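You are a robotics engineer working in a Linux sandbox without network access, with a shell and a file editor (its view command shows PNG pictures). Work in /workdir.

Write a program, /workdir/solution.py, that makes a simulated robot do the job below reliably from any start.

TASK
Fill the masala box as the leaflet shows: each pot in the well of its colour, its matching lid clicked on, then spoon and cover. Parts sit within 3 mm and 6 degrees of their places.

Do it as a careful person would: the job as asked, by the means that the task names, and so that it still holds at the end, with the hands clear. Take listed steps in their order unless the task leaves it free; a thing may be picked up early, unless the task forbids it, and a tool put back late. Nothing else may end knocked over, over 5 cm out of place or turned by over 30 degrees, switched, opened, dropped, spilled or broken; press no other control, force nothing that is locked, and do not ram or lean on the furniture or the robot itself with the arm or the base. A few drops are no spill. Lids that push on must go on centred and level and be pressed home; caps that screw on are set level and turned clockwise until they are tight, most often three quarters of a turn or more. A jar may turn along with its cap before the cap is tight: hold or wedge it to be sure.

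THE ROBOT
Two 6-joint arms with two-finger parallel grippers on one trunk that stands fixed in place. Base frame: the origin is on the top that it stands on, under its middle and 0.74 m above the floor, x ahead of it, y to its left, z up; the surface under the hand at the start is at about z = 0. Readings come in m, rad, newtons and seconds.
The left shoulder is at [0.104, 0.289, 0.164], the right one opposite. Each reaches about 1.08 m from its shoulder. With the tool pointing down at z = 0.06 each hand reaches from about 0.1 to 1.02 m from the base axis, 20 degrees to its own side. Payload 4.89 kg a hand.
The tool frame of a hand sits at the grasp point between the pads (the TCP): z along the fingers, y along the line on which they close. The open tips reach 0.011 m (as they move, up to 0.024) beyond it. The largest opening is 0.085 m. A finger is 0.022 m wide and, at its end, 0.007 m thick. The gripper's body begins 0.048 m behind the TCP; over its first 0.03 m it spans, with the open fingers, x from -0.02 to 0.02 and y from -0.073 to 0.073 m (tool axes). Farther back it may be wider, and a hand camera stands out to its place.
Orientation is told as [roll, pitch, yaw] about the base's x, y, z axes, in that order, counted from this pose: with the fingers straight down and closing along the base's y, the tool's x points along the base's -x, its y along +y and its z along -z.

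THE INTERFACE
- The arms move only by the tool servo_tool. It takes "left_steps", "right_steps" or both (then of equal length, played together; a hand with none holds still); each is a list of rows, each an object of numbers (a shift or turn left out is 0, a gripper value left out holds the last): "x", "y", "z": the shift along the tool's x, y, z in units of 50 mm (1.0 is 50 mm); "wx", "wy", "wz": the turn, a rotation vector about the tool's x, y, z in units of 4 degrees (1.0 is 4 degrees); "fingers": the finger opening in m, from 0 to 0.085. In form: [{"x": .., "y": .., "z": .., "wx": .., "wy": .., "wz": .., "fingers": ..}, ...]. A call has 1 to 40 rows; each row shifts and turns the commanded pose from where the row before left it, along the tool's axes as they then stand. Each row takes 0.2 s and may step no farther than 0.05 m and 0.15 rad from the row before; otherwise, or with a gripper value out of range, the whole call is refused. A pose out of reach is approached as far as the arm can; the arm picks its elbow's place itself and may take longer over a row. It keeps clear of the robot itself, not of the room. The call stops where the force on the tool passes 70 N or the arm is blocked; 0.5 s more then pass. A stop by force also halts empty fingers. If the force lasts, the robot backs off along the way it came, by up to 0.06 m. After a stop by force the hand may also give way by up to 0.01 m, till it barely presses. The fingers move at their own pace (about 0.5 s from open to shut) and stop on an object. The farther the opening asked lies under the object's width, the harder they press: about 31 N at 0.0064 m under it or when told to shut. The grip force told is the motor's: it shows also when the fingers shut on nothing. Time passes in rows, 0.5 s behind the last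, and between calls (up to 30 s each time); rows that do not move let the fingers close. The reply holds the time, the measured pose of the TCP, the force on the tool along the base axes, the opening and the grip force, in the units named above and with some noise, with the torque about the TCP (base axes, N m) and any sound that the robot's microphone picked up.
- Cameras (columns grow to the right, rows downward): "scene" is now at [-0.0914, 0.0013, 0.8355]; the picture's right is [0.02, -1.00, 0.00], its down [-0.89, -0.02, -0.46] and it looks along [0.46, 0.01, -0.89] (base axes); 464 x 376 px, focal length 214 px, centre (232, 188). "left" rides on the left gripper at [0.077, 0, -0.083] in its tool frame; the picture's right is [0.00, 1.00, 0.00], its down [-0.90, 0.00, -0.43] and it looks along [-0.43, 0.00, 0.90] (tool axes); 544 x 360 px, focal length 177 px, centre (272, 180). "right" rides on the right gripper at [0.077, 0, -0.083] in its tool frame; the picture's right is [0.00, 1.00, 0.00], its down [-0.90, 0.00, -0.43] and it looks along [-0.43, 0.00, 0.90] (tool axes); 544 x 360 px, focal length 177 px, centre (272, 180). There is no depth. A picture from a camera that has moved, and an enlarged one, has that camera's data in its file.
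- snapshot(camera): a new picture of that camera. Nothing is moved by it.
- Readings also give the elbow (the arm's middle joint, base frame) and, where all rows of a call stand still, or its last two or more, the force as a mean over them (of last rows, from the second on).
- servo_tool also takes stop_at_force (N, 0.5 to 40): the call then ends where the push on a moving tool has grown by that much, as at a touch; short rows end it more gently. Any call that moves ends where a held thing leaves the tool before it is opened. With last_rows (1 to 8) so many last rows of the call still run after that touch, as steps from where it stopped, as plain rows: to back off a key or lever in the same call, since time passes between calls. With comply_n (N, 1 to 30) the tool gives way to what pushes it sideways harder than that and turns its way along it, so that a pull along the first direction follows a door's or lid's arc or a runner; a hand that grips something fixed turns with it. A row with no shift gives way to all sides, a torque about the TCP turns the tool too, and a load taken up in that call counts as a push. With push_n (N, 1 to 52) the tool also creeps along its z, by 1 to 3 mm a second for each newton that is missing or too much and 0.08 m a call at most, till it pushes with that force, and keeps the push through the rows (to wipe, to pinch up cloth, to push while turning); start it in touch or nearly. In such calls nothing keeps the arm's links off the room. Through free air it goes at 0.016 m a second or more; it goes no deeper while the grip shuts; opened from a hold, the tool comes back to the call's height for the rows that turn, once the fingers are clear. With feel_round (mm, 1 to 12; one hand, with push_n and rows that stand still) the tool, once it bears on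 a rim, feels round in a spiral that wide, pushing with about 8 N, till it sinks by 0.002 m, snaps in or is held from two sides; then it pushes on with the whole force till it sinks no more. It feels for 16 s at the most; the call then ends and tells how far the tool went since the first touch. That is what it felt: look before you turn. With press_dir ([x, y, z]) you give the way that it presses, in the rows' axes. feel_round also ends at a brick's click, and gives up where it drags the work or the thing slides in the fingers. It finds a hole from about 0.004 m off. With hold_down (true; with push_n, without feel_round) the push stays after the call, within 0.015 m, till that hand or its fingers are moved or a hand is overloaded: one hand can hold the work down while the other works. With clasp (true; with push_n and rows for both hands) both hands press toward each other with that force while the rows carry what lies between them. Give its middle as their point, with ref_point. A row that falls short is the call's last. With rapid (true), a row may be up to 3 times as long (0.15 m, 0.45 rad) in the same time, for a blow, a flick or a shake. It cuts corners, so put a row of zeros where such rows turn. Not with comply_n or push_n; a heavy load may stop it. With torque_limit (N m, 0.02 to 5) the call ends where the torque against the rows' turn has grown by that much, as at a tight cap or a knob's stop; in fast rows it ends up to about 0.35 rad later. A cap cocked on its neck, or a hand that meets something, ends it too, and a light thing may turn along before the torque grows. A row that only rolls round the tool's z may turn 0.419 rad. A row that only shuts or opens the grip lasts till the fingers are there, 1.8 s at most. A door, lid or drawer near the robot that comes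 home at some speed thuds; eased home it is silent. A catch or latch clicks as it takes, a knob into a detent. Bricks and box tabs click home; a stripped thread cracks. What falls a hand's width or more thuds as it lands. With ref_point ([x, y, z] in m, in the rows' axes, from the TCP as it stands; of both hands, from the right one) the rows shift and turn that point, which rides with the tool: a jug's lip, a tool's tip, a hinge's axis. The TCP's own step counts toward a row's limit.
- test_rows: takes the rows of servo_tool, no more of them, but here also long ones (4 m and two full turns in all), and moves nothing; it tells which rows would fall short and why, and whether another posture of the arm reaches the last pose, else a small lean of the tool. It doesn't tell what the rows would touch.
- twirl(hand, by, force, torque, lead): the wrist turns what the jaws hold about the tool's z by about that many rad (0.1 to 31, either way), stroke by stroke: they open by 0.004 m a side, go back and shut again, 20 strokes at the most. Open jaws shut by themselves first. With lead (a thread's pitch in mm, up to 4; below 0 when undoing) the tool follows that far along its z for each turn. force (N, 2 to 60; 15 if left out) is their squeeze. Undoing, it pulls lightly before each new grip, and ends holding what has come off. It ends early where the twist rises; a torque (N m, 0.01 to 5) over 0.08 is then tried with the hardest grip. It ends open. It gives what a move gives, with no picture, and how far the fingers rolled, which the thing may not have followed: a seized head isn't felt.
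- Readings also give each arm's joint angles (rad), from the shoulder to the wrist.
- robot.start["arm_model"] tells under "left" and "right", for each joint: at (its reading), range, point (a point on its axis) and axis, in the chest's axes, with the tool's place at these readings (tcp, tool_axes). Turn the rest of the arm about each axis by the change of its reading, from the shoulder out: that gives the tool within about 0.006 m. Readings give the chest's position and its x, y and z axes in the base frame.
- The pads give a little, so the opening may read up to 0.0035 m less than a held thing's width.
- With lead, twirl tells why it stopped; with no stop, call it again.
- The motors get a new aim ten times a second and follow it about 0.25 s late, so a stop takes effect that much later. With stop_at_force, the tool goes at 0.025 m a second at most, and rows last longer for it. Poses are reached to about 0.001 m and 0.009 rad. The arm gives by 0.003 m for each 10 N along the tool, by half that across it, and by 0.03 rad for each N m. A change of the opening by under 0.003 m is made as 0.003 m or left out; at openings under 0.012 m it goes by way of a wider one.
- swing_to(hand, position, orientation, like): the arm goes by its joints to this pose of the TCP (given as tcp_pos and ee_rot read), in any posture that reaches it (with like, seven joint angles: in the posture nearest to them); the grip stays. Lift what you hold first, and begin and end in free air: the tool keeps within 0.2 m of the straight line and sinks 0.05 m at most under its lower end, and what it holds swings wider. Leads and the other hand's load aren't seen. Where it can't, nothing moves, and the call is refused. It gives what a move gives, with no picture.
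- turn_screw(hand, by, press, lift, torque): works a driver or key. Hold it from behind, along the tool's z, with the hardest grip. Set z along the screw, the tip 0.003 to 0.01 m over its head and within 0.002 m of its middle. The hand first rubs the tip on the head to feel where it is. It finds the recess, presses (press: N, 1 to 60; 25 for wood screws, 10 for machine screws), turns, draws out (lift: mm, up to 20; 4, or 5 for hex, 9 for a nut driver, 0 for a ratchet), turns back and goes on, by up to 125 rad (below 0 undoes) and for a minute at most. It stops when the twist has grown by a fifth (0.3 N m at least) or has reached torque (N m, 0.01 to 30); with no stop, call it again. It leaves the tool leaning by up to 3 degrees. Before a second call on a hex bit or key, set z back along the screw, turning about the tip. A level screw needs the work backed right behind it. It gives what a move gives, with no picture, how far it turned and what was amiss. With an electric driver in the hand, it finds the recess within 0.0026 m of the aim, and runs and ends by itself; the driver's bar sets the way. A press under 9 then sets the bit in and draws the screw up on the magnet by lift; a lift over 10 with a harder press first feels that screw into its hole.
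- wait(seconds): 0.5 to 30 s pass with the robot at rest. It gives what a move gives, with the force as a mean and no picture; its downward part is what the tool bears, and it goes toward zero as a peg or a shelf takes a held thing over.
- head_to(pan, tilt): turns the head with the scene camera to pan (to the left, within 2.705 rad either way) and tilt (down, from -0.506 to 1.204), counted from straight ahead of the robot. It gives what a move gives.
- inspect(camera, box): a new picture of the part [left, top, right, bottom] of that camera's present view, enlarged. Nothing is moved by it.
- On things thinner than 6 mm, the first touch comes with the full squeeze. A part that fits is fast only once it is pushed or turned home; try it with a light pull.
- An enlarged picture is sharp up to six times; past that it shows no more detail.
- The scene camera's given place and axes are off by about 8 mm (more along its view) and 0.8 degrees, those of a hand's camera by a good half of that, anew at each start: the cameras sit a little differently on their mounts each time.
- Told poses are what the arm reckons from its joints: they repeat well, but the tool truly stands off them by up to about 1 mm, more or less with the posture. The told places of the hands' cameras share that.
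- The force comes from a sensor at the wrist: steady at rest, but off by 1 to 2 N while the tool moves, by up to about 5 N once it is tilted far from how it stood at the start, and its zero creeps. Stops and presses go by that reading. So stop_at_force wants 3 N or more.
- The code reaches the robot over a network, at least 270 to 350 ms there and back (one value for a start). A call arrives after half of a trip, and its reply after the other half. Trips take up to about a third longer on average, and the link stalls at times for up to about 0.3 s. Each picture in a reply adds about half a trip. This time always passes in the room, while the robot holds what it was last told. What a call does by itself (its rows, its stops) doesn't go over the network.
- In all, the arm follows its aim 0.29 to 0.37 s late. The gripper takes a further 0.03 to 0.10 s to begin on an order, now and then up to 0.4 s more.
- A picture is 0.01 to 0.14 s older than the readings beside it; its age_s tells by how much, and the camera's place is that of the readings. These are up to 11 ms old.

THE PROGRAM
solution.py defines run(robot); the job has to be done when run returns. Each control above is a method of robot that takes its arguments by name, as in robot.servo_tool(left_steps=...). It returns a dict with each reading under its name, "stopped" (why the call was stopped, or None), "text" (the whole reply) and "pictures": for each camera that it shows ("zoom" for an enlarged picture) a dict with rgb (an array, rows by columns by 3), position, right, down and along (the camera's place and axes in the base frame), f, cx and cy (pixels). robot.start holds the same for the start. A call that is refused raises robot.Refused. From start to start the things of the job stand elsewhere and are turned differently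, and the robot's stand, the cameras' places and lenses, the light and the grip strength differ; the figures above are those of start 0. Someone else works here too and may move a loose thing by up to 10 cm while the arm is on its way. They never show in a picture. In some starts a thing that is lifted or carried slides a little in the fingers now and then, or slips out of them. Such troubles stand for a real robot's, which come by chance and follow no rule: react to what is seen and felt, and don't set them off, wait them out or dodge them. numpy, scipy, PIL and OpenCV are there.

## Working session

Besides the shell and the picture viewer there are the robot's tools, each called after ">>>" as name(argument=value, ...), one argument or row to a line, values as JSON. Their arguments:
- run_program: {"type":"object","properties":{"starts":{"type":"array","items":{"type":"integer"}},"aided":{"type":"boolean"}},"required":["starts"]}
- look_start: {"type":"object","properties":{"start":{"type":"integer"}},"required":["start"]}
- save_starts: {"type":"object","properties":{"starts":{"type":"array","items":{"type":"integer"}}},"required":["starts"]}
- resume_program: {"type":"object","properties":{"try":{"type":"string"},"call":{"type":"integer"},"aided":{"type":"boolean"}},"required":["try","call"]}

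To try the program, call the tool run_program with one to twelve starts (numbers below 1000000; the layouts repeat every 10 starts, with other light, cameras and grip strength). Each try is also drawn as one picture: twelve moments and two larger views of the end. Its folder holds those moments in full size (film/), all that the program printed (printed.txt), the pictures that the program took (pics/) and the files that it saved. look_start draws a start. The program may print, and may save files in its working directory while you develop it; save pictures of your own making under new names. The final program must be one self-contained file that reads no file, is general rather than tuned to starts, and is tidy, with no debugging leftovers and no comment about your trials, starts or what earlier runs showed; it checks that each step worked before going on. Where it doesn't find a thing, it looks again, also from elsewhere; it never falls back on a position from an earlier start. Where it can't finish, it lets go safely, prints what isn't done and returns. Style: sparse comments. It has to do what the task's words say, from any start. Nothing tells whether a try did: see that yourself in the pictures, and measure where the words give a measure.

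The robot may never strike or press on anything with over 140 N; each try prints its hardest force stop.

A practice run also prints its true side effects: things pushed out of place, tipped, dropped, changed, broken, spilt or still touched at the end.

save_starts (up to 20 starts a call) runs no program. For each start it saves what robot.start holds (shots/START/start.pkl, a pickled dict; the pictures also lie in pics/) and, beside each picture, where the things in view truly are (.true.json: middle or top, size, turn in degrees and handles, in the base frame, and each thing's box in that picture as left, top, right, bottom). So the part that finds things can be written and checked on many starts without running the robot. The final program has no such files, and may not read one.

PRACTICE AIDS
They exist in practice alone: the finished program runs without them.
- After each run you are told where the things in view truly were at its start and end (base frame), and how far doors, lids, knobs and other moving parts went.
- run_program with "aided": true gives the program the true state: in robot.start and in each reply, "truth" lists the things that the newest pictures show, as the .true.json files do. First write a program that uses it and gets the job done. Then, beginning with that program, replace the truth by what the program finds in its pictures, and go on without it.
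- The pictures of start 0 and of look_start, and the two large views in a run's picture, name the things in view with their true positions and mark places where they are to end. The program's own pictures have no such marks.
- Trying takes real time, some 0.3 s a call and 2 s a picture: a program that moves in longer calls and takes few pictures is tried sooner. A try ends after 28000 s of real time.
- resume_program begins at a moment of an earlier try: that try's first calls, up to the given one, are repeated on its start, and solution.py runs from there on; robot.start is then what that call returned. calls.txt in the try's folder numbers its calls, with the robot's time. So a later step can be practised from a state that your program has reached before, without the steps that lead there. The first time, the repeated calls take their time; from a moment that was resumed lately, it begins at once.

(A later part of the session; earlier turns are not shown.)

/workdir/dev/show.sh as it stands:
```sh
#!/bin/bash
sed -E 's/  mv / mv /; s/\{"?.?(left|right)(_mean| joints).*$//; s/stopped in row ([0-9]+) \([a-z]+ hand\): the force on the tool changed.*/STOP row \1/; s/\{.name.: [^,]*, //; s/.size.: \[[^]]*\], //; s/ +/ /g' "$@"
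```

```bash
cd /workdir; grep -vE "fit [0-9] " runs/016_start1/dev.txt | sed -n '45,85p' | dev/show.sh | cut -c1-230
```

```text
[46 88s] chose 1s (408.5,278.2,50.3)y0.0 t0.0 room (12.2) r (376.3)
[47 101s] mv l 6 (409.1,279.3,123.2) 0.00 0.00 -0.00 F [-0.1, -0.4, -0.2] gap 0.0573 0.1 
[48 101s] fit 48 pot (407.9,278.5,3.8)y0.0 t0.0 q0.73 n128 moved (-0.7,0.2,1.1)
[49 105s] mv l 2 stop_at_force=5 (408.3,279.3,74.3) 0.00 0.00 -0.00 F [0.6, -0.4, -0.1] gap 0.0573 0.1 
[50 108s] mv l 8 stop_at_force=4 (408.7,279.2,51.7) 0.00 0.00 0.01 F [0.0, -0.2, 0.3] gap 0.0573 0.1 
[51 108s] fit 51 pot (408.0,278.3,3.3)y0.0 t0.0 q0.75 n128 moved (0.1,-0.2,-0.5)
[52 111s] mv l 1 (408.7,279.2,52.1) 0.00 0.00 0.01 F [-0.8, -0.2, 0.3] gap 0.0461 41.9 
[53 113s] mv l 5 (408.6,279.3,124.0) 0.00 0.00 0.01 F [-0.2, -0.2, -0.4] gap 0.0461 41.2 
[54 113s] test left hand would fall short: row 6, 7, 8 (row 6: the arm would meet the other arm; short by 0.02 m and 0.017 rad; no clear posture reaches the last pose from her
[55 113s] test left hand would fall short: row 8 (row 8: the arm would meet the other arm; short by 0.077 m and 0.0 rad; no clear posture reaches the last pose from here; it d
[56 113s] test left hand would fall short: row 6, 7, 8 (row 6: the arm would meet the other arm; short by 0.008 m and 0.0 rad; no clear posture reaches the last pose from here
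[57 113s] test left hand would fall short: row 6, 7, 8 (row 6: the arm would meet the other arm; short by 0.02 m and 0.017 rad; no clear posture reaches the last pose from her
[58 113s] test left hand would fall short: row 7 (row 7: the arm would meet the other arm; short by 0.082 m and 0.0 rad; no clear posture reaches the last pose from here; it d
[59 113s] test left hand would fall short: row 6, 7, 8 (row 6: the arm would meet the other arm; short by 0.035 m and 0.035 rad; no clear posture reaches the last pose from he
[60 113s] test left hand would fall short: row 6, 7, 8 (row 6: the arm would meet the other arm; short by 0.007 m and 0.017 rad; no clear posture reaches the last pose from he
[61 113s] test left hand would fall short: row 7, 8 (row 7: the arm would meet the other arm; short by 0.007 m and 0.017 rad; no clear posture reaches the last pose from here;
[62 113s] test left hand would fall short: row 7, 8 (row 7: the arm would meet the other arm; short by 0.07 m and 0.122 rad; no clear posture reaches the last pose from here; 
[63 113s] test left hand would fall short: row 8, 9 (row 8: the arm would meet the other arm; short by 0.012 m and 0.035 rad; no clear posture reaches the last pose from here;
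[64 113s] test left hand would fall short: row 6, 7, 8 (row 6: the arm would meet the other arm; short by 0.016 m and 0.035 rad; no clear posture reaches the last pose from he
[65 113s] test left hand would fall short: row 8, 9, 10 (row 8: the arm would meet the other arm; short by 0.013 m and 0.035 rad; no clear posture reaches the last pose from h
[66 113s] test left hand would fall short: row 6, 7, 8 (row 6: the arm would meet the other arm; short by 0.017 m and 0.052 rad; no clear posture reaches the last pose from he
[67 113s] test left hand would fall short: row 9, 10, 11 (row 9: the arm would meet the other arm; short by 0.012 m and 0.052 rad; no clear posture reaches the last pose from 
[68 113s] test left hand would fall short: row 6, 7, 8 (row 6: the arm would meet the other arm; short by 0.014 m and 0.052 rad; no clear posture reaches the last pose from he
[69 113s] test left hand would fall short: row 10, 11 (row 10: the arm would meet the other arm; short by 0.015 m and 0.07 rad; no clear posture reaches the last pose from her
[70 113s] test left hand would fall short: row 7, 8 (row 7: the arm would meet the other arm; short by 0.071 m and 0.244 rad; no clear posture reaches the last pose from here;
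[71 113s] test left hand would fall short: row 12 (row 12: the arm would meet the other arm; short by 0.084 m and 0.017 rad; no clear posture reaches the last pose from here; 
[72 113s] test left hand would fall short: row 7, 8 (row 7: the arm would meet the other arm; short by 0.061 m and 0.244 rad; no clear posture reaches the last pose from here;
[73 113s] test left hand would fall short: row 11 (row 11: the arm would meet the other arm; short by 0.061 m and 0.0 rad; no clear posture reaches the last pose from here; it
[74 113s] test left hand would fall short: row 8, 9, 10 (row 8: the arm would meet the other arm; short by 0.027 m and 0.157 rad; no clear posture reaches the last pose from h
[75 113s] test left hand would fall short: row 7, 8 (row 7: the arm would meet the other arm; short by 0.058 m and 0.262 rad; no clear posture reaches the last pose from here;
[76 113s] test left hand would fall short: row 7, 8, 9 (row 7: the arm would meet the other arm; short by 0.015 m and 0.087 rad; no clear posture reaches the last pose from he
[76 113s] SETBACK the hand cannot get there with the yellow pot
[76 113s] == attend yellow pot
[77 113s] test left hand would fall short: row 6, 7, 8 (row 6: the arm would meet the other arm; short by 0.02 m and 0.017 rad; no clear posture reaches the last pose from her
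[78 113s] test left hand would fall short: row 8 (row 8: the arm would meet the other arm; short by 0.077 m and 0.0 rad; no clear posture reaches the last pose from here; it d
[79 113s] test left hand would fall short: row 6, 7, 8 (row 6: the arm would meet the other arm; short by 0.008 m and 0.0 rad; no clear posture reaches the last pose from here
[80 113s] test left hand would fall short: row 6, 7, 8 (row 6: the arm would meet the other arm; short by 0.02 m and 0.017 rad; no clear posture reaches the last pose from her
[81 113s] test left hand would fall short: row 7 (row 7: the arm would meet the other arm; short by 0.082 m and 0.0 rad; no clear posture reaches the last pose from here; it d
[82 113s] test left hand would fall short: row 6, 7, 8 (row 6: the arm would meet the other arm; short by 0.035 m and 0.035 rad; no clear posture reaches the last pose from he
[83 113s] test left hand would fall short: row 6, 7, 8 (row 6: the arm would meet the other arm; short by 0.007 m and 0.017 rad; no clear posture reaches the last pose from he
[84 113s] test left hand would fall short: row 7, 8 (row 7: the arm would meet the other arm; short by 0.007 m and 0.017 rad; no clear posture reaches the last pose from here;
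```

```bash
cd /workdir; awk -F'[][ ]' '($2>=96 && $2<=103) || ($2>=386 && $2<=402)' runs/016_start2/dev.txt | dev/show.sh | cut -c1-200; grep -E "stock" runs/016_start2/dev.txt | cut -c1-200; cd dev; python3 vw.py 3 0.85 016_start2 282 395 016_start3 175 238 284 331
```

```text
[96 184s] fit 96 pot (338.6,202.3,4.0)y0.0 t0.0 q0.76 n128 moved (-0.8,0.1,1.1)
[97 187s] mv l 1 stop_at_force=5 (338.7,201.5,73.8) -0.00 -0.00 -0.00 F [-0.3, 0.1, 0.4] gap 0.0572 0.0 
[98 190s] mv l 8 stop_at_force=4 (339.0,201.1,51.9) -0.00 -0.00 -0.00 F [-1.0, 0.3, 0.2] gap 0.0572 0.0 
[99 190s] fit 99 pot (338.6,202.5,3.6)y0.0 t0.0 q0.80 n126 moved (0.0,0.1,-0.4)
[100 192s] mv l 1 (339.2,201.1,52.1) -0.00 -0.00 -0.00 F [-1.3, -0.1, 0.3] gap 0.046 32.7 
[101 194s] mv l 5 (338.9,201.5,122.5) -0.00 0.00 -0.00 F [-1.0, 0.1, -0.2] gap 0.0 26.5 STOP the held thing left the tool; the commanded pose is now the measured one 
[101 194s] SETBACK the left hand did not arrive (stopped in row 5 (left hand): the held thing left the tool; the commanded pose is now the measured one)
[101 194s] == attend brown pot
[101 194s] == survey 1
[101 194s] == audit
[102 198s] mv l 12 (287.7,-77.2,181.1) -0.00 0.00 0.40 F [-0.6, 0.3, 0.1] gap 0.0852 0.0 
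[386 712s] mv r 5 (314.6,-427.4,160.3) 0.00 0.17 0.16 F [0.7, 0.2, 0.7] gap 0.046 0.0 
[387 712s] fit 387 cover (305.9,-427.7,-0.1)y9.5 t0.0 q0.59 n228 moved (0.2,-0.3,-0.1)
[388 715s] mv r 2 stop_at_force=5 (306.0,-428.8,110.5) 0.00 0.17 0.16 F [0.2, 0.0, 0.7] gap 0.046 0.1 
[389 718s] mv r 8 stop_at_force=4 (306.0,-428.7,88.8) 0.00 0.17 0.16 F [0.3, -0.3, 0.9] gap 0.046 0.0 
[390 718s] fit 390 cover (305.8,-427.4,-0.4)y9.5 t0.0 q0.66 n173 moved (-0.1,0.2,-0.3)
[391 720s] mv r 1 (306.0,-428.4,88.9) 0.00 0.17 0.16 F [0.1, 0.6, 1.7] gap 0.03 32.0 
[392 722s] mv r 5 (314.2,-426.8,159.9) -0.00 0.17 0.16 F [0.6, 0.0, -4.7] gap 0.03 31.9 
[393 722s] chose 0s (270.9,-83.7,109.2)y20.5 t9.6 room (14.3) r (429.9)
[394 726s] mv r 13 (270.9,-84.9,171.7) 0.00 0.17 0.36 F [0.4, -0.3, -3.9] gap 0.03 32.9 
[395 726s] fit 395 cover (280.8,-81.0,83.3)y21.0 t7.2 q0.58 n161 moved (10.6,2.8,0.7)
[395 726s] SLID cover (10.9,-1.1,0.8,13.0,-129.3,5.0) true (274.0,-84.0,66.0) y111 t8
[395 726s] fit 395 box (271.1,-83.0,0.0)y-69.3 t0.0 q0.66 n86 moved (0.7,0.8,0.0)
[396 728s] mv r 1 (271.5,-81.3,171.4) -0.01 0.30 0.35 F [0.1, -0.4, -4.4] gap 0.03 32.5 
[397 729s] mv r 1 (270.9,-81.6,172.3) -0.01 0.30 0.35 F [0.3, -0.2, -4.0] gap 0.03 32.9 
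[397 729s] over cover (-0.1,0.1)
[398 734s] mv r 22 stop_at_force=7 (271.8,-82.7,109.9) -0.01 0.30 0.35 F [0.7, 0.6, -3.1] gap 0.03 32.6 STOP touch 
[398 734s] down cover (0.3,-1.2,0.8,1.3,-0.6,-2.9)
[399 736s] mv r 1 (271.8,-82.7,110.0) -0.01 0.30 0.36 F [0.3, -0.1, 1.1] gap 0.046 0.1 
[400 737s] mv r 3 (285.0,-76.6,179.5) -0.01 0.30 0.36 F [0.4, -0.5, 0.3] gap 0.046 0.0 
[401 737s] fit 401 box (268.9,-82.8,0.0)y-70.6 t0.0 q0.56 n59 moved (-2.3,0.2,0.0)
[401 737s] fit 401 sunk (270.0,-82.9,20.0)y-69.1 t0.0 q0.61 n220 moved (1.1,-0.1,-0.0)
[401 737s] SEATED cover (0.5,1.0,-0.0) y1.6 true (269.0,-85.0,20.0) y111 t0
[402 742s] mv r 15 (379.3,-427.6,420.3) 0.00 0.01 0.00 F [0.4, -0.5, 0.2] gap 0.046 0.0 
[45 82s]  stock 9s tray (304.1,240.8,0.0)y0.1 t0.0 yellow pot (410.2,280.2,2.9); red pot (339.3,358.3,2.8); green pot (410.1,124.4,2.6); brown pot (339.4,202.2,2.8); black pot (424.8,357.4,2.4); white
[120 219s]  stock 8s tray (303.9,240.6,0.0)y-0.0 t0.0 brown pot (339.2,198.3,2.7); black pot (425.1,357.2,2.7); white pot (339.1,280.3,3.1); pink pot (420.6,190.4,2.9); yellow lid (197.8,202.5,3.9); r
[158 287s]  stock 8s tray (304.1,240.4,0.0)y-0.0 t0.0 black pot (407.3,268.8,2.9); white pot (339.4,280.1,2.8); pink pot (421.1,190.7,3.9); yellow lid (197.8,202.5,4.1); red lid (268.3,124.4,4.5); gre
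```

View /workdir/v/a.png

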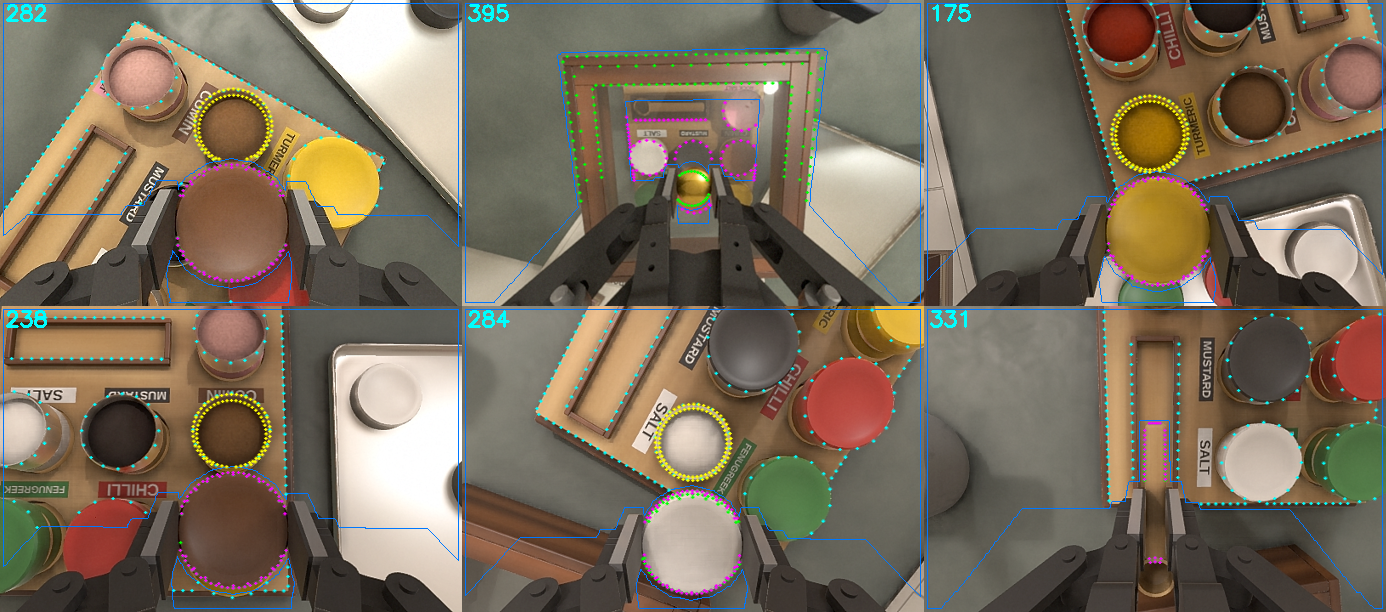

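```bash
cd /workdir; ls; wc -l src/*.py dev/wrap.py; cat dev/mk.sh; cat src/a_head.py
```

```text
__pycache__
dev
mont.py
old
pics
runs
shots
solution.py
src
start0
v
  256 src/a_head.py
  293 src/b_vision.py
  142 src/c_arm.py
  503 src/d_job.py
   88 dev/wrap.py
 1282 total
#!/bin/bash
# mk.sh [extra files...] : build solution.py
cd /workdir; cat src/a_head.py src/b_vision.py src/c_arm.py "$@" > solution.py; python3 -m py_compile solution.py && wc -l solution.py
"""Fill a masala box as its leaflet shows: pots, lids, spoon, cover.

Poses are 4x4 matrices in the base frame. A part's frame lies at the middle of its underside.
A hand's frame lies at the TCP, with z up the tool and x pointing away from the camera.
"""
import contextlib
import copy
import itertools
from collections import namedtuple

import cv2
import numpy as np
from scipy.optimize import least_squares, linear_sum_assignment
from scipy.spatial.transform import Rotation

UP = np.array([0.0, 0.0, 1.0])
TOOL_AXES = np.array([-1.0, 1.0, -1.0])

# The wells in the leaflet's order, in the frame of the box.
WELLS = {"yellow": (-0.066, 0.070), "red": (0.0, 0.070), "green": (0.066, 0.070), "brown": (-0.066, 0.004),
         "black": (0.0, 0.004), "white": (0.066, 0.004), "pink": (-0.066, -0.062)}
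WELL_RADIUS, BLOCK_HALF, BLOCK_TOP, BOX_HALF, PLINTH_TOP = 0.0238, 0.103, 0.038, 0.113, 0.020
SLOT, SLOT_HALF, RAIL_TOP = (0.035, -0.066), (0.0558, 0.0155), 0.043
CUP_AT, CUP_RADIUS, BAR_HALF, BAR_HEIGHT = 0.038, 0.012, 0.006, 0.012
COVER_TOP, WINDOW_HALF, KNOB_RADIUS = 0.058, 0.088, 0.015
TRAY_HALF, TRAY_RIM = (0.150, 0.161), 0.012
CARRY = 0.083  # carried things pass at this height
SURE = 0.42  # the least support for an outline that is really there
PATIENCE = 9  # setbacks with one part before the job is given up

# Colours as (log brightness, log red/green, log blue/green), counted from the block's wood.
WOOD = (4.85, 0.24, -0.38)
TINTS = {
    "pot": {"yellow": (-0.58, 0.09, -1.45), "red": (-0.93, 0.89, -0.01), "green": (-0.74, -0.36, -0.26),
            "brown": (-0.69, 0.12, -0.05), "black": (-1.36, -0.10, 0.32), "white": (0.40, -0.20, 0.34),
            "pink": (-0.09, 0.10, 0.31)},
    "lid": {"yellow": (-0.08, -0.02, -0.78), "red": (-0.51, 0.89, 0.27), "green": (-0.47, -0.78, -0.19),
            "brown": (-0.68, 0.08, 0.14), "black": (-0.79, -0.20, 0.36), "white": (0.40, -0.20, 0.34),
            "pink": (0.04, 0.24, 0.52)}}


class Setback(Exception):
    """A step did not go as it should."""


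# Poses

def frame(position=(0.0, 0.0, 0.0), yaw=0.0, lean=0.0):
    pose = np.eye(4)
    pose[:3, :3] = Rotation.from_euler("ZY", [yaw, lean]).as_matrix()
    pose[:3, 3] = position
    return pose


def twist(delta):
    """The pose(s) for a shift and a rotation vector."""
    delta = np.asarray(delta, float)
    pose = np.tile(np.eye(4), delta.shape[:-1] + (1, 1))
    pose[..., :3, :3] = Rotation.from_rotvec(delta[..., 3:]).as_matrix()
    pose[..., :3, 3] = delta[..., :3]
    return pose


def relative(a, b):
    return np.linalg.inv(a) @ b


def offset(a, b):
    """Shift and rotation vector from pose a to pose b, along a's axes."""
    step = relative(a, b)
    return np.r_[step[:3, 3], Rotation.from_matrix(step[:3, :3]).as_rotvec()]


def shifted(pose, by):
    return frame(by) @ pose


def raised(pose, by):
    return shifted(pose, by * UP)


def apply(pose, points):
    return np.asarray(points, float) @ np.swapaxes(pose[..., :3, :3], -1, -2) + pose[..., None, :3, 3]


def heading(pose):
    return np.arctan2(pose[1, 0], pose[0, 0])


def tilt(pose):
    return np.arccos(np.clip(pose[2, 2], -1, 1))


def turned_to(pose, yaw):
    """The same pose, turned about its own z to this heading."""
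    return pose @ frame(yaw=yaw - heading(pose))


def levelled(pose, z=None):
    return frame((*pose[:2, 3], pose[2, 3] if z is None else z), heading(pose))


def apart(a, b):
    return np.hypot(*(a[:2, 3] - b[:2, 3]))


def wrap(angle):
    return (angle + np.pi) % (2 * np.pi) - np.pi


# Outlines: rows of a point and its tangent, in the part's frame, as seen from the point `eye`.

def ring(radius, z, count=36, centre=(0.0, 0.0), facing=None, eye=None):
    angle = np.arange(count) * 2 * np.pi / count
    out = np.c_[np.cos(angle), np.sin(angle), np.zeros(count)]
    curve = np.c_[np.r_[centre, z] + radius * out, np.cross(UP, out)]
    if facing:
        sight = eye - curve[:, :3]
        curve = curve[facing * ((out * sight).sum(1) / np.linalg.norm(sight, axis=1) - 0.08) > 0]
    return curve


def line(a, b, count):
    a, b = np.array(a, float), np.array(b, float)
    share = (np.arange(count)[:, None] + 0.5) / count
    return np.c_[a + share * (b - a), np.tile((b - a) / np.linalg.norm(b - a), (count, 1))]


def rectangle(half, z, spacing, centre=(0.0, 0.0)):
    corners = [np.r_[centre + np.multiply(half, s), z] for s in ((1, 1), (-1, 1), (-1, -1), (1, -1), (1, 1))]
    return np.vstack([line(a, b, round(np.linalg.norm(b - a) / spacing) + 1) for a, b in itertools.pairwise(corners)])


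def pot_outline(eye):
    near = [(0.0212, POT.height), (POT.radius, 0.0324), (POT.radius, 0.0229), (POT.radius, 0.0035)]
    far = [(0.0228, 0.0463), (0.0212, 0.0402)]
    return np.vstack([ring(radius, z, 48, facing=facing, eye=eye)
                      for facing, rings in ((1, near), (-1, far)) for radius, z in rings])


def lid_outline(eye):
    return np.vstack([ring(LID.radius, 0.0107, 64), ring(0.025, LID.height, 24),
                      ring(LID.radius, 0, 64, facing=1, eye=eye)])


def spoon_outline(eye):
    curves = [ring(radius, SPOON.height, 24, (CUP_AT, 0)) for radius in (CUP_RADIUS, 0.010)]
    for y in (-BAR_HALF, BAR_HALF):
        z = 0.001 if eye[1] / y > 1 else BAR_HEIGHT - 0.001
        curves.append(line((0.003 - SPOON.radius, y, z), (CUP_AT - 0.015, y, z), 24))
    z = 0.001 if eye[0] < -SPOON.radius else BAR_HEIGHT - 0.001
    return np.vstack(curves + [line((-SPOON.radius, -0.004, z), (-SPOON.radius, 0.004, z), 6)])


def cover_outline(eye):
    return np.vstack([rectangle(0.1123, COVER_TOP, 0.009), rectangle(0.1038, COVER_TOP, 0.018),
                      rectangle(WINDOW_HALF, COVER_TOP + 0.001, 0.007), ring(KNOB_RADIUS, 0.0804)])


def tray_outline(eye):
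    return rectangle(TRAY_HALF, TRAY_RIM, 0.01)


def box_outline(eye, contents=()):
    rails = [line((SLOT[0] - SLOT_HALF[0], y, RAIL_TOP), (SLOT[0] + SLOT_HALF[0], y, RAIL_TOP), 16)
             for middle in (SLOT[1] - SLOT_HALF[1], SLOT[1] + SLOT_HALF[1])
             for y in [middle + np.sign(middle - eye[1]) * 0.0017]]
    curve = np.vstack([ring(WELL_RADIUS, BLOCK_TOP, 24, centre) for centre in WELLS.values()]
                      + [rectangle(BLOCK_HALF, BLOCK_TOP, 0.006)] + rails)
    for part in contents:
        centre, top = part.seated[:2, 3], part.seated[2, 3] + part.kind.height - 0.0013
        sight = eye - curve[:, :3]
        run = sight[:, :2] * ((top - curve[:, 2]) / sight[:, 2]).clip(1e-6)[:, None]
        share = (((centre - curve[:, :2]) * run).sum(1) / (run * run).sum(1)).clip(0, 1)
        clear = np.linalg.norm(curve[:, :2] + share[:, None] * run - centre, axis=1) > part.kind.radius + 0.002
        curve = np.vstack([curve[clear], ring(part.kind.radius, top, 16, centre)])
    return curve


# width: between the fingers; tips: their height on the part; seat: the part's height in the box;
# astray: how much higher it may be let go; rim: its height where it just misses; turns: the headings in which it fits.
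Kind = namedtuple("Kind", "name outline radius height width tips seat astray rim turns")
POT = Kind("pot", pot_outline, 0.0229, 0.046, 0.046, 0.026, PLINTH_TOP, 0.006, BLOCK_TOP, 24)
LID = Kind("lid", lid_outline, 0.0263, 0.012, 0.0526, 0.002, 0.058, 0.003, 0.066, 24)
SPOON = Kind("spoon", spoon_outline, 0.05, 0.014, 2 * BAR_HALF, 0.0062, BLOCK_TOP, 0.003, RAIL_TOP, 1)
COVER = Kind("cover", cover_outline, 0.16, 0.083, 2 * KNOB_RADIUS, 0.064, PLINTH_TOP, 0.004, BLOCK_TOP, 4)


# Solids: clouds of points in the part's frame.

def drum(radius, height, centre=(0.0, 0.0)):
    return np.vstack([ring(radius, z, 16, centre)[:, :3] for z in (0, height)])


def brick(low, high):
    return np.array(list(itertools.product(*zip(low, high))))


def slab(half, z, spacing, centre=(0.0, 0.0)):
    insets = np.arange(0, np.min(half) - 0.001, spacing)
    return np.vstack([rectangle(np.subtract(half, inset), z, spacing, centre)[:, :3] for inset in insets])


def pieces(kind):
    """The convex pieces of a part that block the view."""
    if kind is SPOON:
        return [brick((-kind.radius, -0.008, 0), (CUP_AT, 0.008, 0.014)), drum(0.014, 0.015, (CUP_AT, 0))]
    if kind is COVER:
        side = brick((WINDOW_HALF - 0.002, -BOX_HALF, 0), (BOX_HALF + 0.002, BOX_HALF, COVER_TOP))
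        return [apply(frame(yaw=k * np.pi / 2), side) for k in range(4)] + [drum(0.017, 0.025) + COVER_TOP * UP]
    return [drum(kind.radius + 0.002, kind.height + 0.001)]


def roof(kind):
    """Points all over the top of a part."""
    if kind is SPOON:
        return np.vstack([slab((kind.radius, BAR_HALF), BAR_HEIGHT, 0.004), drum(CUP_RADIUS, kind.height, (CUP_AT, 0))])
    if kind is COVER:
        return np.vstack([slab(BOX_HALF, COVER_TOP, 0.008), drum(KNOB_RADIUS, kind.height)])
    return np.vstack([ring(kind.radius - inset, kind.height, 48)[:, :3] for inset in (0, 0.006, 0.012)])


# Patterns: where on a map a thing shows its colour, and where it does not.

def square(x, y, half):
    return (np.abs(x) < np.ravel(half)[0]) & (np.abs(y) < np.ravel(half)[-1])


def box_masks(x, y):
    block = square(x, y, BLOCK_HALF)
    holes = np.any([(np.hypot(x - a, y - b) < WELL_RADIUS) | square(x - a, y - b + 0.031, (0.023, 0.006))
                    for a, b in WELLS.values()], axis=0)
    return block & ~holes, holes | (square(x, y, BLOCK_HALF + 0.01) & ~block)


def spoon_masks(x, y):
    def grown(by):
        return (np.hypot(x - CUP_AT, y) < CUP_RADIUS + by) | square(x + 0.01, y, (0.04 + by, BAR_HALF + by))
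    return grown(0) & (np.hypot(x - CUP_AT, y) > 0.008), grown(0.012) & ~grown(0.005)


def cover_masks(x, y):
    return (square(x, y, BOX_HALF) & ~square(x, y, WINDOW_HALF),
            square(x, y, 0.05) | (square(x, y, BOX_HALF + 0.04) & ~square(x, y, BOX_HALF + 0.02)))


def tray_masks(x, y):
    inside = square(x, y, TRAY_HALF)
    return inside & ~square(x, y, np.subtract(TRAY_HALF, 0.02)), square(x, y, np.add(TRAY_HALF, 0.015)) & ~inside


Pattern = namedtuple("Pattern", "name masks colour height size step period")
BOX_PATTERN = Pattern("box", box_masks, (0, 0, 0), BLOCK_TOP, 0.17, 0.004, 2 * np.pi)
SPOON_PATTERN = Pattern("spoon", spoon_masks, (-0.1, 0, 0.05), BAR_HEIGHT, 0.065, 0.002, 2 * np.pi)
COVER_PATTERN = Pattern("cover", cover_masks, (-0.75, 0.15, 0.08), COVER_TOP, 0.22, 0.004, np.pi / 2)
TRAY_PATTERN = Pattern("tray", tray_masks, (0.25, -0.17, 0.30), TRAY_RIM, 0.25, 0.004, np.pi)
```

```bash
cd /workdir; cat src/b_vision.py
```

```text
# Seeing

def tint(rgb):
    level = np.log(np.asarray(rgb, np.float32) + 8)
    return np.stack([level.mean(-1), level[..., 0] - level[..., 1], level[..., 2] - level[..., 1]], -1)


def tint_gap(a, b):
    return np.linalg.norm((np.asarray(a) - b) * (0.3, 1.0, 0.7), axis=-1)


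def sample(image, pixels):
    flat = np.asarray(pixels, np.float32).reshape(-1, pixels.shape[-2], 2)
    values = cv2.remap(image, flat, None, cv2.INTER_LINEAR, borderMode=cv2.BORDER_REPLICATE)
    return values.reshape(pixels.shape[:-1] + image.shape[2:])


def edge_tensor(rgb, blur):
    level = cv2.GaussianBlur(np.log(rgb.astype(np.float32) + 40), (0, 0), blur) * 300 * blur
    down, right = np.gradient(level, axis=(0, 1))
    return np.dstack([(right * right).sum(2), (right * down).sum(2), (down * down).sum(2)])


def edge_across(tensor, normal):
    x, y = normal[..., 0], normal[..., 1]
    return np.sqrt(np.maximum(x * x * tensor[..., 0] + 2 * x * y * tensor[..., 1] + y * y * tensor[..., 2], 0))


def edge_support(tensor, normal):
    """From 0 to 1: how clearly there is an edge with this normal."""
    across = edge_across(tensor, normal)
    along = np.sqrt(np.maximum(tensor[..., 0] + tensor[..., 2] - across ** 2, 0))
    return np.maximum(across - along, 0) / (across + 8)


class Camera:
    """How a camera truly sits on its mount, and how it shows the block's wood."""

    def __init__(self):
        self.mount, self.wood = np.eye(4), np.array(WOOD)


class View:
    def __init__(self, picture, camera):
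        self.camera, self.rgb = camera, np.asarray(picture["rgb"], np.uint8)
        self.told = frame(picture["position"])
        axes = np.transpose([picture["right"], picture["down"], picture["along"]])
        self.told[:3, :3] = Rotation.from_matrix(axes).as_matrix()
        self.focus, self.centre = picture["f"], np.array([picture["cx"], picture["cy"]]) - 0.5
        self.free = np.pad(np.ones(np.subtract(self.rgb.shape[:2], 8), np.float32), 4)
        self.tensors = {}

    @property
    def pose(self):
        return self.told @ self.camera.mount

    def local(self, points):
        pose = self.pose
        return (points - pose[:3, 3]) @ pose[:3, :3]

    def pixels(self, points):
        seen = self.local(points)
        return np.clip(self.centre + self.focus * seen[..., :2] / np.maximum(seen[..., 2:], 1e-4), -9000, 9000)

    def scale(self, pose):
        """Pixels per metre at a part."""
        return self.focus / max(self.local(pose[:3, 3])[2], 0.05)

    def window(self, points):
        """The box of the picture to enlarge so as to show these points."""
        size = np.array(self.rgb.shape[1::-1])
        pixels = np.clip(self.pixels(points), 0, size)
        low, high = pixels.min(0), pixels.max(0)
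        extent = size * np.clip(((high - low) / size).max(), 1 / 6, 1)
        corner = np.clip((low + high - extent) / 2, 0, size - extent)
        return [int(round(value)) for value in (*corner, *(corner + extent))]

    def without(self, pose, solids):
        """The same view with these convex solids masked."""
        view = copy.copy(self)
        view.free = self.free.copy()
        for solid in solids:
            points = apply(pose, solid)
            if self.local(points)[:, 2].min() > 0.005:
                cv2.fillConvexPoly(view.free, cv2.convexHull(self.pixels(points).astype(np.int32)), 0)
        return view

    def sees(self, points):
        return sample(self.free, self.pixels(points)) > 0.99

    def tensor(self, blur):
        blur = round(max(blur, 0.8), 1)
        if blur not in self.tensors:
            self.tensors[blur] = edge_tensor(self.rgb, blur)
        return self.tensors[blur]

    def plan(self, grid, z, step):
        """The picture as from straight above on the plane z, and where it is to be trusted."""
        points = np.dstack([grid, np.full(grid.shape[:2], z)])
        eye = self.pose[:3, 3]
        blur = max(0.4, 0.4 * step * self.focus / (eye[2] - z))
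        steep = np.linalg.norm(grid - eye[:2], axis=2) < 1.4 * (eye[2] - z)
        return sample(cv2.GaussianBlur(self.rgb, (0, 0), blur), self.pixels(points)), self.sees(points) & steep


class Trace:
    """The points of an outline that a view has in sight, with their normals in the picture."""

    def __init__(self, view, outline, pose):
        curve = outline(relative(pose, view.pose)[:3, 3])
        curve = curve[view.sees(apply(pose, curve[:, :3]))]
        self.view, self.points, self.scale = view, curve[:, :3], view.scale(pose)
        self.start = self.pixels(pose)
        along = view.pixels(apply(pose, self.points + 1e-4 * curve[:, 3:])) - self.start
        self.normals = along[:, ::-1] * (1, -1) / (np.linalg.norm(along, axis=1, keepdims=True) + 1e-9)

    def pixels(self, pose):
        return self.view.pixels(apply(pose, self.points))

    def score(self, pose, blur):
        return edge_support(sample(self.view.tensor(blur * self.scale), self.pixels(pose)), self.normals).sum(-1)

    def match(self, reach):
        """Find the nearest edges. Gives a function that tells by how many pixels a pose misses them."""
        width = max(1.5, reach * self.scale)
        shifts, normals = np.linspace(-width, width, 21), self.normals[:, None]
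        tensor = sample(self.view.tensor(width / 6), self.start[:, None] + shifts[:, None] * normals)
        strength = edge_across(tensor, normals)
        peak = (strength * np.exp(-0.5 * (shifts / width) ** 2))[:, 1:-1].argmax(1) + 1
        near = np.take_along_axis(strength, np.clip(peak[:, None] + np.arange(-2, 3), 0, 20), 1)
        weight = np.maximum(near - 0.7 * near.max(1, keepdims=True), 0) + 1e-9
        found = shifts[peak] + (weight @ np.arange(-2, 3)) / weight.sum(1) * (shifts[1] - shifts[0])
        trust = near[:, 2] ** 2 / (near[:, 2] ** 2 + 15 ** 2) * (np.abs(peak - 10) < 9)
        return lambda pose: trust * (((self.pixels(pose) - self.start) * self.normals).sum(1) - found)


def traces(views, outline, pose):
    return [trace for trace in (Trace(view, outline, pose) for view in views) if len(trace.points) >= 12]


# support: from 0 to 1, how well the pictures show the outline; evidence: its sum over what chance gives.
Fit = namedtuple("Fit", "pose support evidence")


def rate(views, outline, pose):
    seen = traces(views, outline, pose)
    total, count = sum(trace.score(pose, 0.00025) for trace in seen), max(40, sum(len(trace.points) for trace in seen))
    return Fit(pose, total / count, total - 0.3 * count)


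def likeliest(fits):
    return max(fits, key=lambda result: result.evidence)


def refine(views, outline, pose, free, reach):
    seen = traces(views, outline, pose)
    if not seen:
        return pose
    matches, scale = [trace.match(reach) for trace in seen], np.mean([trace.scale for trace in seen])
    pull = 0.1 * scale * np.array([1, 1, 1, 0.03, 0.03, 0.03])[free]

    def misses(values):
        moved = pose @ twist(values @ np.eye(6)[free])
        return np.concatenate([match(moved) for match in matches] + [values * pull])

    best = least_squares(misses, np.zeros(len(free)), loss="cauchy", f_scale=max(0.4, 0.25 * reach * scale),
                         x_scale=1 / pull, max_nfev=12)
    return pose @ twist(best.x @ np.eye(6)[free])


def fit(views, outline, pose, spans, step=0.001, loose=()):
    """Search round a pose along its own axes (x, y, z, roll, pitch, yaw), refining the loose axes too."""
    seen = traces(views, outline, pose)
    if not seen:
        return rate(views, outline, pose)
    points = np.vstack([trace.points for trace in seen])
    steps = np.repeat([step, step / np.linalg.norm(points - points.mean(0), axis=1).mean()], 3)
    counts = np.ceil(np.pad(spans, (0, 6 - len(spans))) / steps).astype(int)
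    nodes = np.array(list(itertools.product(*(range(-count, count + 1) for count in counts))))
    middle = points.mean(0) * UP
    poses = pose @ frame(middle) @ twist(nodes * steps) @ frame(-middle)
    scores = np.concatenate([sum(trace.score(some, step / 2) for trace in seen)
                             for some in np.array_split(poses, 1 + len(poses) // 2000)])
    free, results = sorted({*np.flatnonzero(spans), *loose}), []
    while len(results) < 3 and scores.max() >= 0:
        best = scores.argmax()
        scores[np.abs(nodes - nodes[best]).max(1) <= 2] = -1
        result = poses[best]
        for reach in (1.5 * step, step, 0.0006):
            result = refine(views, outline, result, free, reach)
        results.append(rate(views, outline, result))
    return likeliest(results)


def ground(centre, half, step):
    axis = np.arange(-half, half + step / 2, step)
    return np.dstack(np.meshgrid(centre[0] + axis, centre[1] + axis))


def peaks(scores, radius, count):
    scores = scores.copy()
    for _ in range(count):
        row, column = np.unravel_index(scores.argmax(), scores.shape)
        yield row, column
        cv2.circle(scores, (int(column), int(row)), int(radius), -1, -1)


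def find_pattern(views, pattern, centre, half, floor=0.0, count=1):
    """The likeliest poses of a thing, by the pattern of its colour."""
    grid = ground(centre, half, pattern.step)
    total, weight = np.zeros((2,) + grid.shape[:2], np.float32)
    for view in views:
        image, valid = view.plan(grid, floor + pattern.height, pattern.step)
        total += valid * np.exp(-0.5 * (tint_gap(tint(image) - view.camera.wood, pattern.colour) / 0.13) ** 2)
        weight += valid
    layers = total / np.maximum(weight, 1), np.minimum(weight, 1)
    local = ground((0, 0), pattern.step * round(pattern.size / pattern.step), pattern.step)

    def mean(mask):
        kernel = mask.astype(np.float32) / mask.sum()
        likeness, known = (cv2.filter2D(layer, -1, kernel, borderType=cv2.BORDER_CONSTANT) for layer in layers)
        return likeness / np.maximum(known, 0.7)

    yaws = np.arange(0, pattern.period, np.radians(5))
    masks = [pattern.masks(*np.moveaxis(local @ frame(yaw=yaw)[:2, :2], 2, 0)) for yaw in yaws]
    maps = np.array([mean(inside) - mean(outside) for inside, outside in masks])
    return [frame((*grid[row, column], floor), yaws[maps[:, row, column].argmax()])
            for row, column in peaks(maps.max(0), 0.4 * pattern.size / pattern.step, count)]


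def find_rounds(views, kind, centre, half, floor, count):
    """The likeliest places of pots or lids, by their round edge in all the views."""
    step = 0.0015
    grid = ground(centre, half, step)
    total, weight = np.zeros((2,) + grid.shape[:2], np.float32)
    for view in views:
        image, valid = view.plan(grid, floor + kind.height - 0.0015, step)
        tensor = edge_tensor(image, 1.0)
        edges, share = np.zeros_like(total), np.zeros_like(total)
        for angle in np.arange(12) * np.pi / 12:
            normal = np.array([np.cos(angle), np.sin(angle)], np.float32)
            across = edge_support(tensor, normal) * valid
            for shift in (normal, -normal):
                by = np.round(shift[::-1] * (kind.radius - 0.0005) / step).astype(int)
                edges += np.roll(across, by, (0, 1)) / 24
                share += np.roll(valid, by, (0, 1)) / 24
        total += edges * (share > 0.7)
        weight += share * (share > 0.7)
    return [frame((*grid[row, column], floor)) for row, column in peaks(total / (weight + 0.25), 0.02 / step, count)]


def tint_at(views, points):
    """The colour at these points, with highlights left out."""
    seen = [tint(sample(view.rgb, view.pixels(points)))[view.sees(points)] - view.camera.wood for view in views]
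    tints = np.vstack(seen)
    if len(tints) < 6:
        return np.full(3, 9.0)
    return np.median(tints[tints[:, 0] <= np.percentile(tints[:, 0], 70)], axis=0)


def colour_gaps(views, kind, pose):
    """How far the top of a pot or lid is from each of the colours."""
    z = 0.041 if kind is POT else kind.height
    seen = tint_at(views, apply(pose, np.vstack([ring(radius, z, 12)[:, :3] for radius in (0.004, 0.009, 0.013)])))
    return {colour: tint_gap(seen, model) for colour, model in TINTS[kind.name].items()}


def balance(views, box):
    spots = itertools.product((-0.096, -0.033, 0.033, 0.096), (0.085, 0.07, 0.055, 0.02, 0.004, -0.012), [BLOCK_TOP])
    views[0].camera.wood += tint_at(views, apply(box, list(spots)))


def calibrate(views, poses):
    """Find how a hand's camera sits on its mount from the box's pose in each view. Gives the box's true pose."""
    camera = views[0].camera
    prior = np.repeat([100, 50], 3)
    state = np.r_[offset(np.eye(4), camera.mount), poses[0][:2, 3], heading(poses[0])]

    def unpack(values):
        camera.mount = twist(values[:6])
        return frame((*values[6:8], 0), values[8])

    def misses(values, matches):
        pose = unpack(values)
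        return np.concatenate([match(pose) for match in matches] + [values[:6] * prior])

    for reach, soft in ((0.001, 10.0), (0.004, 2.0), (0.003, 1.0), (0.0015, 0.5), (0.0008, 0.4)):
        matches = [Trace(view, box_outline, pose).match(reach) for view, pose in zip(views, poses)]
        state = least_squares(misses, state, loss="soft_l1", f_scale=soft, x_scale=1e-3, args=(matches,)).x
        poses = [unpack(state)] * len(views)
    return poses[0]
```

```bash
cd /workdir; cat src/c_arm.py
```

```text
# Moving

def tip_reach(gap):
    """How far the finger tips stand out beyond the TCP."""
    return np.interp(gap, (0.014, 0.03, 0.046, 0.053, 0.063, 0.085), (0.0242, 0.0234, 0.0216, 0.0204, 0.018, 0.0108))


def finger_blocks(gap):
    """The fingers and the palm as boxes (low and high corner) in the hand's frame."""
    y, z = gap / 2, -tip_reach(gap)
    finger = np.array([[(-0.011, y, z), (0.011, y + 0.0075, z + 0.019)],
                       [(-0.011, y, z + 0.019), (0.011, y + 0.014, z + 0.038)],
                       [(-0.02, y - 0.002, z + 0.036), (0.02, 0.05 + 0.27 * gap, 0.078)]])
    return np.sort(np.vstack([finger, finger * (1, -1, 1), [[(-0.03, -0.045, 0.055), (0.03, 0.045, 0.08)]]]), axis=1)


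def clearance(hand, gaps, points):
    """The least distance between these points and the hand with its wrist and camera."""
    body = [[(-0.045, -0.045, 0.06), (0.045, 0.045, 0.3)], [(-0.105, -0.045, 0.065), (-0.03, 0.045, 0.13)]]
    blocks = np.vstack([body] + [finger_blocks(gap) for gap in gaps])
    local = apply(np.linalg.inv(hand), points)
    local = local[(np.abs(local[:, :2]) < 0.12).all(1) & (local[:, 2] > -0.04)]
    outside = np.maximum(blocks[:, :1] - local, local - blocks[:, 1:])
    return (np.linalg.norm(outside.clip(0), axis=2) + outside.max(2).clip(max=0)).min(initial=1)


class Arm:
    WRIST, SIDE_STEP, NEAREST, TURN_LIMIT = 0.242, 0.134, 0.255, 2.9
    STEP = np.repeat([0.001, np.radians(0.5)], 3)
    EYE = frame((-0.077, 0, 0.083), np.pi / 2) @ twist((0, 0, 0, np.radians(154.46), 0, 0))

    def __init__(self, robot, side):
        self.robot, self.side, self.sign = robot, side, 1 if side == "left" else -1
        self.foot = np.add(robot.start["chest position"], robot.start["arm_model"][side]["point"][0])[:2]
        self.camera, self.bias, self.heard = Camera(), np.zeros(6), ""
        self.lens = View(robot.start["pictures"][side], self.camera)
        self.note(robot.start)
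        self.sight(self.lens, 1.0)

    def note(self, reply, aim=None):
        """Take the readings. The motors follow their aim in whole steps, so the aim is kept beside the pose."""
        turn = Rotation.from_euler("xyz", reply[self.side + "_ee_rot"]).as_rotvec()
        self.pose = shifted(twist(self.bias) @ twist((0, 0, 0, *turn)), reply[self.side + "_tcp_pos"])
        lead = np.zeros(6) if aim is None else np.clip(offset(self.pose, aim), -self.STEP, self.STEP)
        self.aim = self.pose @ twist(0.8 * lead)
        self.gap = reply[self.side + "_finger_gap"]
        self.heard += str(reply.get("heard") or "")

    def sight(self, view, weight=0.2):
        """The camera's told place differs a little from the readings; all poses are kept in the camera's terms."""
        pose = view.told @ np.linalg.inv(self.EYE)
        change = weight * offset(self.pose, pose)
        self.bias += (change.reshape(2, 3) @ self.pose[:3, :3].T).ravel()
        self.pose, self.aim = pose, self.aim @ twist(change)

    def look(self, points=None):
        """A picture from the hand's camera, enlarged round these points, with the fingers masked."""
        if points is None:
            picture = self.robot.snapshot(camera=self.side)["pictures"][self.side]
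        else:
            self.lens.told = self.pose @ self.EYE
            picture = self.robot.inspect(camera=self.side, box=self.lens.window(points))["pictures"]["zoom"]
        view = View(picture, self.camera)
        self.sight(view)
        return view.without(self.pose, [brick(low - 0.0007, high + 0.0007) for low, high in finger_blocks(self.gap)])

    @staticmethod
    def row(before, after):
        step = offset(before, after) * np.r_[TOOL_AXES / 0.05, TOOL_AXES / np.radians(4)]
        return dict(zip(("x", "y", "z", "wx", "wy", "wz"), map(float, step)))

    def play(self, rows, aim=None, **options):
        reply = self.robot.servo_tool(**{self.side + "_steps": rows}, **options)
        self.note(reply, None if reply["stopped"] else aim)
        return reply["stopped"]

    def grip(self, opening):
        self.play([{"fingers": float(opening)}], self.aim)

    def move(self, *poses, step=0.049, fingers=None, **options):
        """Go through these poses in straight lines. Gives the reason if it was stopped."""
        way = [self.aim]
        for pose in poses:
            start, delta = way[-1], offset(way[-1], pose)
            count = int(max(np.linalg.norm(delta[:3]) / step, np.linalg.norm(delta[3:]) / 0.14)) + 1
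            way += [start @ twist(delta * share) for share in np.arange(1, count + 1) / count]
        extra = {} if fingers is None else {"fingers": float(fingers)}
        for first in range(0, len(way) - 1, 40):
            some = way[first:first + 41]
            if stopped := self.play([self.row(a, b) | extra for a, b in itertools.pairwise(some)], some[-1], **options):
                return stopped
        return None

    def reach(self, *poses, **options):
        stopped = self.move(*poses, **options)
        miss = offset(self.pose, poses[-1])
        if stopped or np.linalg.norm(miss[:3]) > 0.006 or np.linalg.norm(miss[3:]) > 0.05:
            raise Setback(f"the {self.side} hand did not arrive ({stopped or 'it fell short'})")

    def trim(self, pose):
        """Make up for a motor step by which the hand misses this pose."""
        steps = np.round(0.9 * offset(self.pose, pose)[:3] / self.STEP[:3])
        if steps[:2].any():
            self.move(self.aim @ frame(steps * self.STEP[:3]))

    def wrist(self, pose):
        return pose[:2, 3] + self.WRIST * pose[:2, 2] - self.foot

    def plane(self, wrist):
        """The heading at which the last joint is in the middle of its range."""
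        return np.arctan2(wrist[1], wrist[0]) + self.sign * np.arcsin(min(1, self.SIDE_STEP / np.linalg.norm(wrist)))

    def posture(self, pose):
        wrist = self.wrist(pose)
        return np.r_[wrist, pose[2, 3], wrap(heading(pose) - self.plane(wrist)), np.arctan2(-pose[2, 0], pose[2, 2])]

    def suits(self, pose):
        posture = self.posture(pose)
        return np.linalg.norm(posture[:2]) >= self.NEAREST and abs(posture[3]) < self.TURN_LIMIT

    def route(self, goal, height):
        """A way up to a safe height, round the arm's own foot and down to the goal."""
        ends = [raised(pose, max(0, height - pose[2, 3])) for pose in (self.aim, goal)]
        a, b = map(self.posture, ends)
        nearest = min(0.29, np.linalg.norm(a[:2]), np.linalg.norm(b[:2]))
        count = int(max(np.linalg.norm((b - a)[:3]) / 0.035, np.abs(b - a)[3:].max() / 0.11)) + 1
        way = []
        for values in np.linspace(a, b, count + 1)[1:-1]:
            wrist = values[:2] * max(1, nearest / np.linalg.norm(values[:2]))
            pose = frame(yaw=self.plane(wrist) + values[3], lean=values[4])
            way.append(shifted(pose, (*(wrist - self.wrist(pose)), values[2])))
        return [ends[0], *way, ends[1], goal]

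    def travel(self, goal, height=0.12, **options):
        self.reach(*self.route(goal, height), **options)

    def can_go(self, poses):
        way = [self.aim, *self.route(poses[0], 0.12)[:-1:3], *poses]
        rows = [self.row(a, b) for a, b in itertools.pairwise(way)]
        return "fall short" not in self.robot.test_rows(**{self.side + "_steps": rows})["text"]
```

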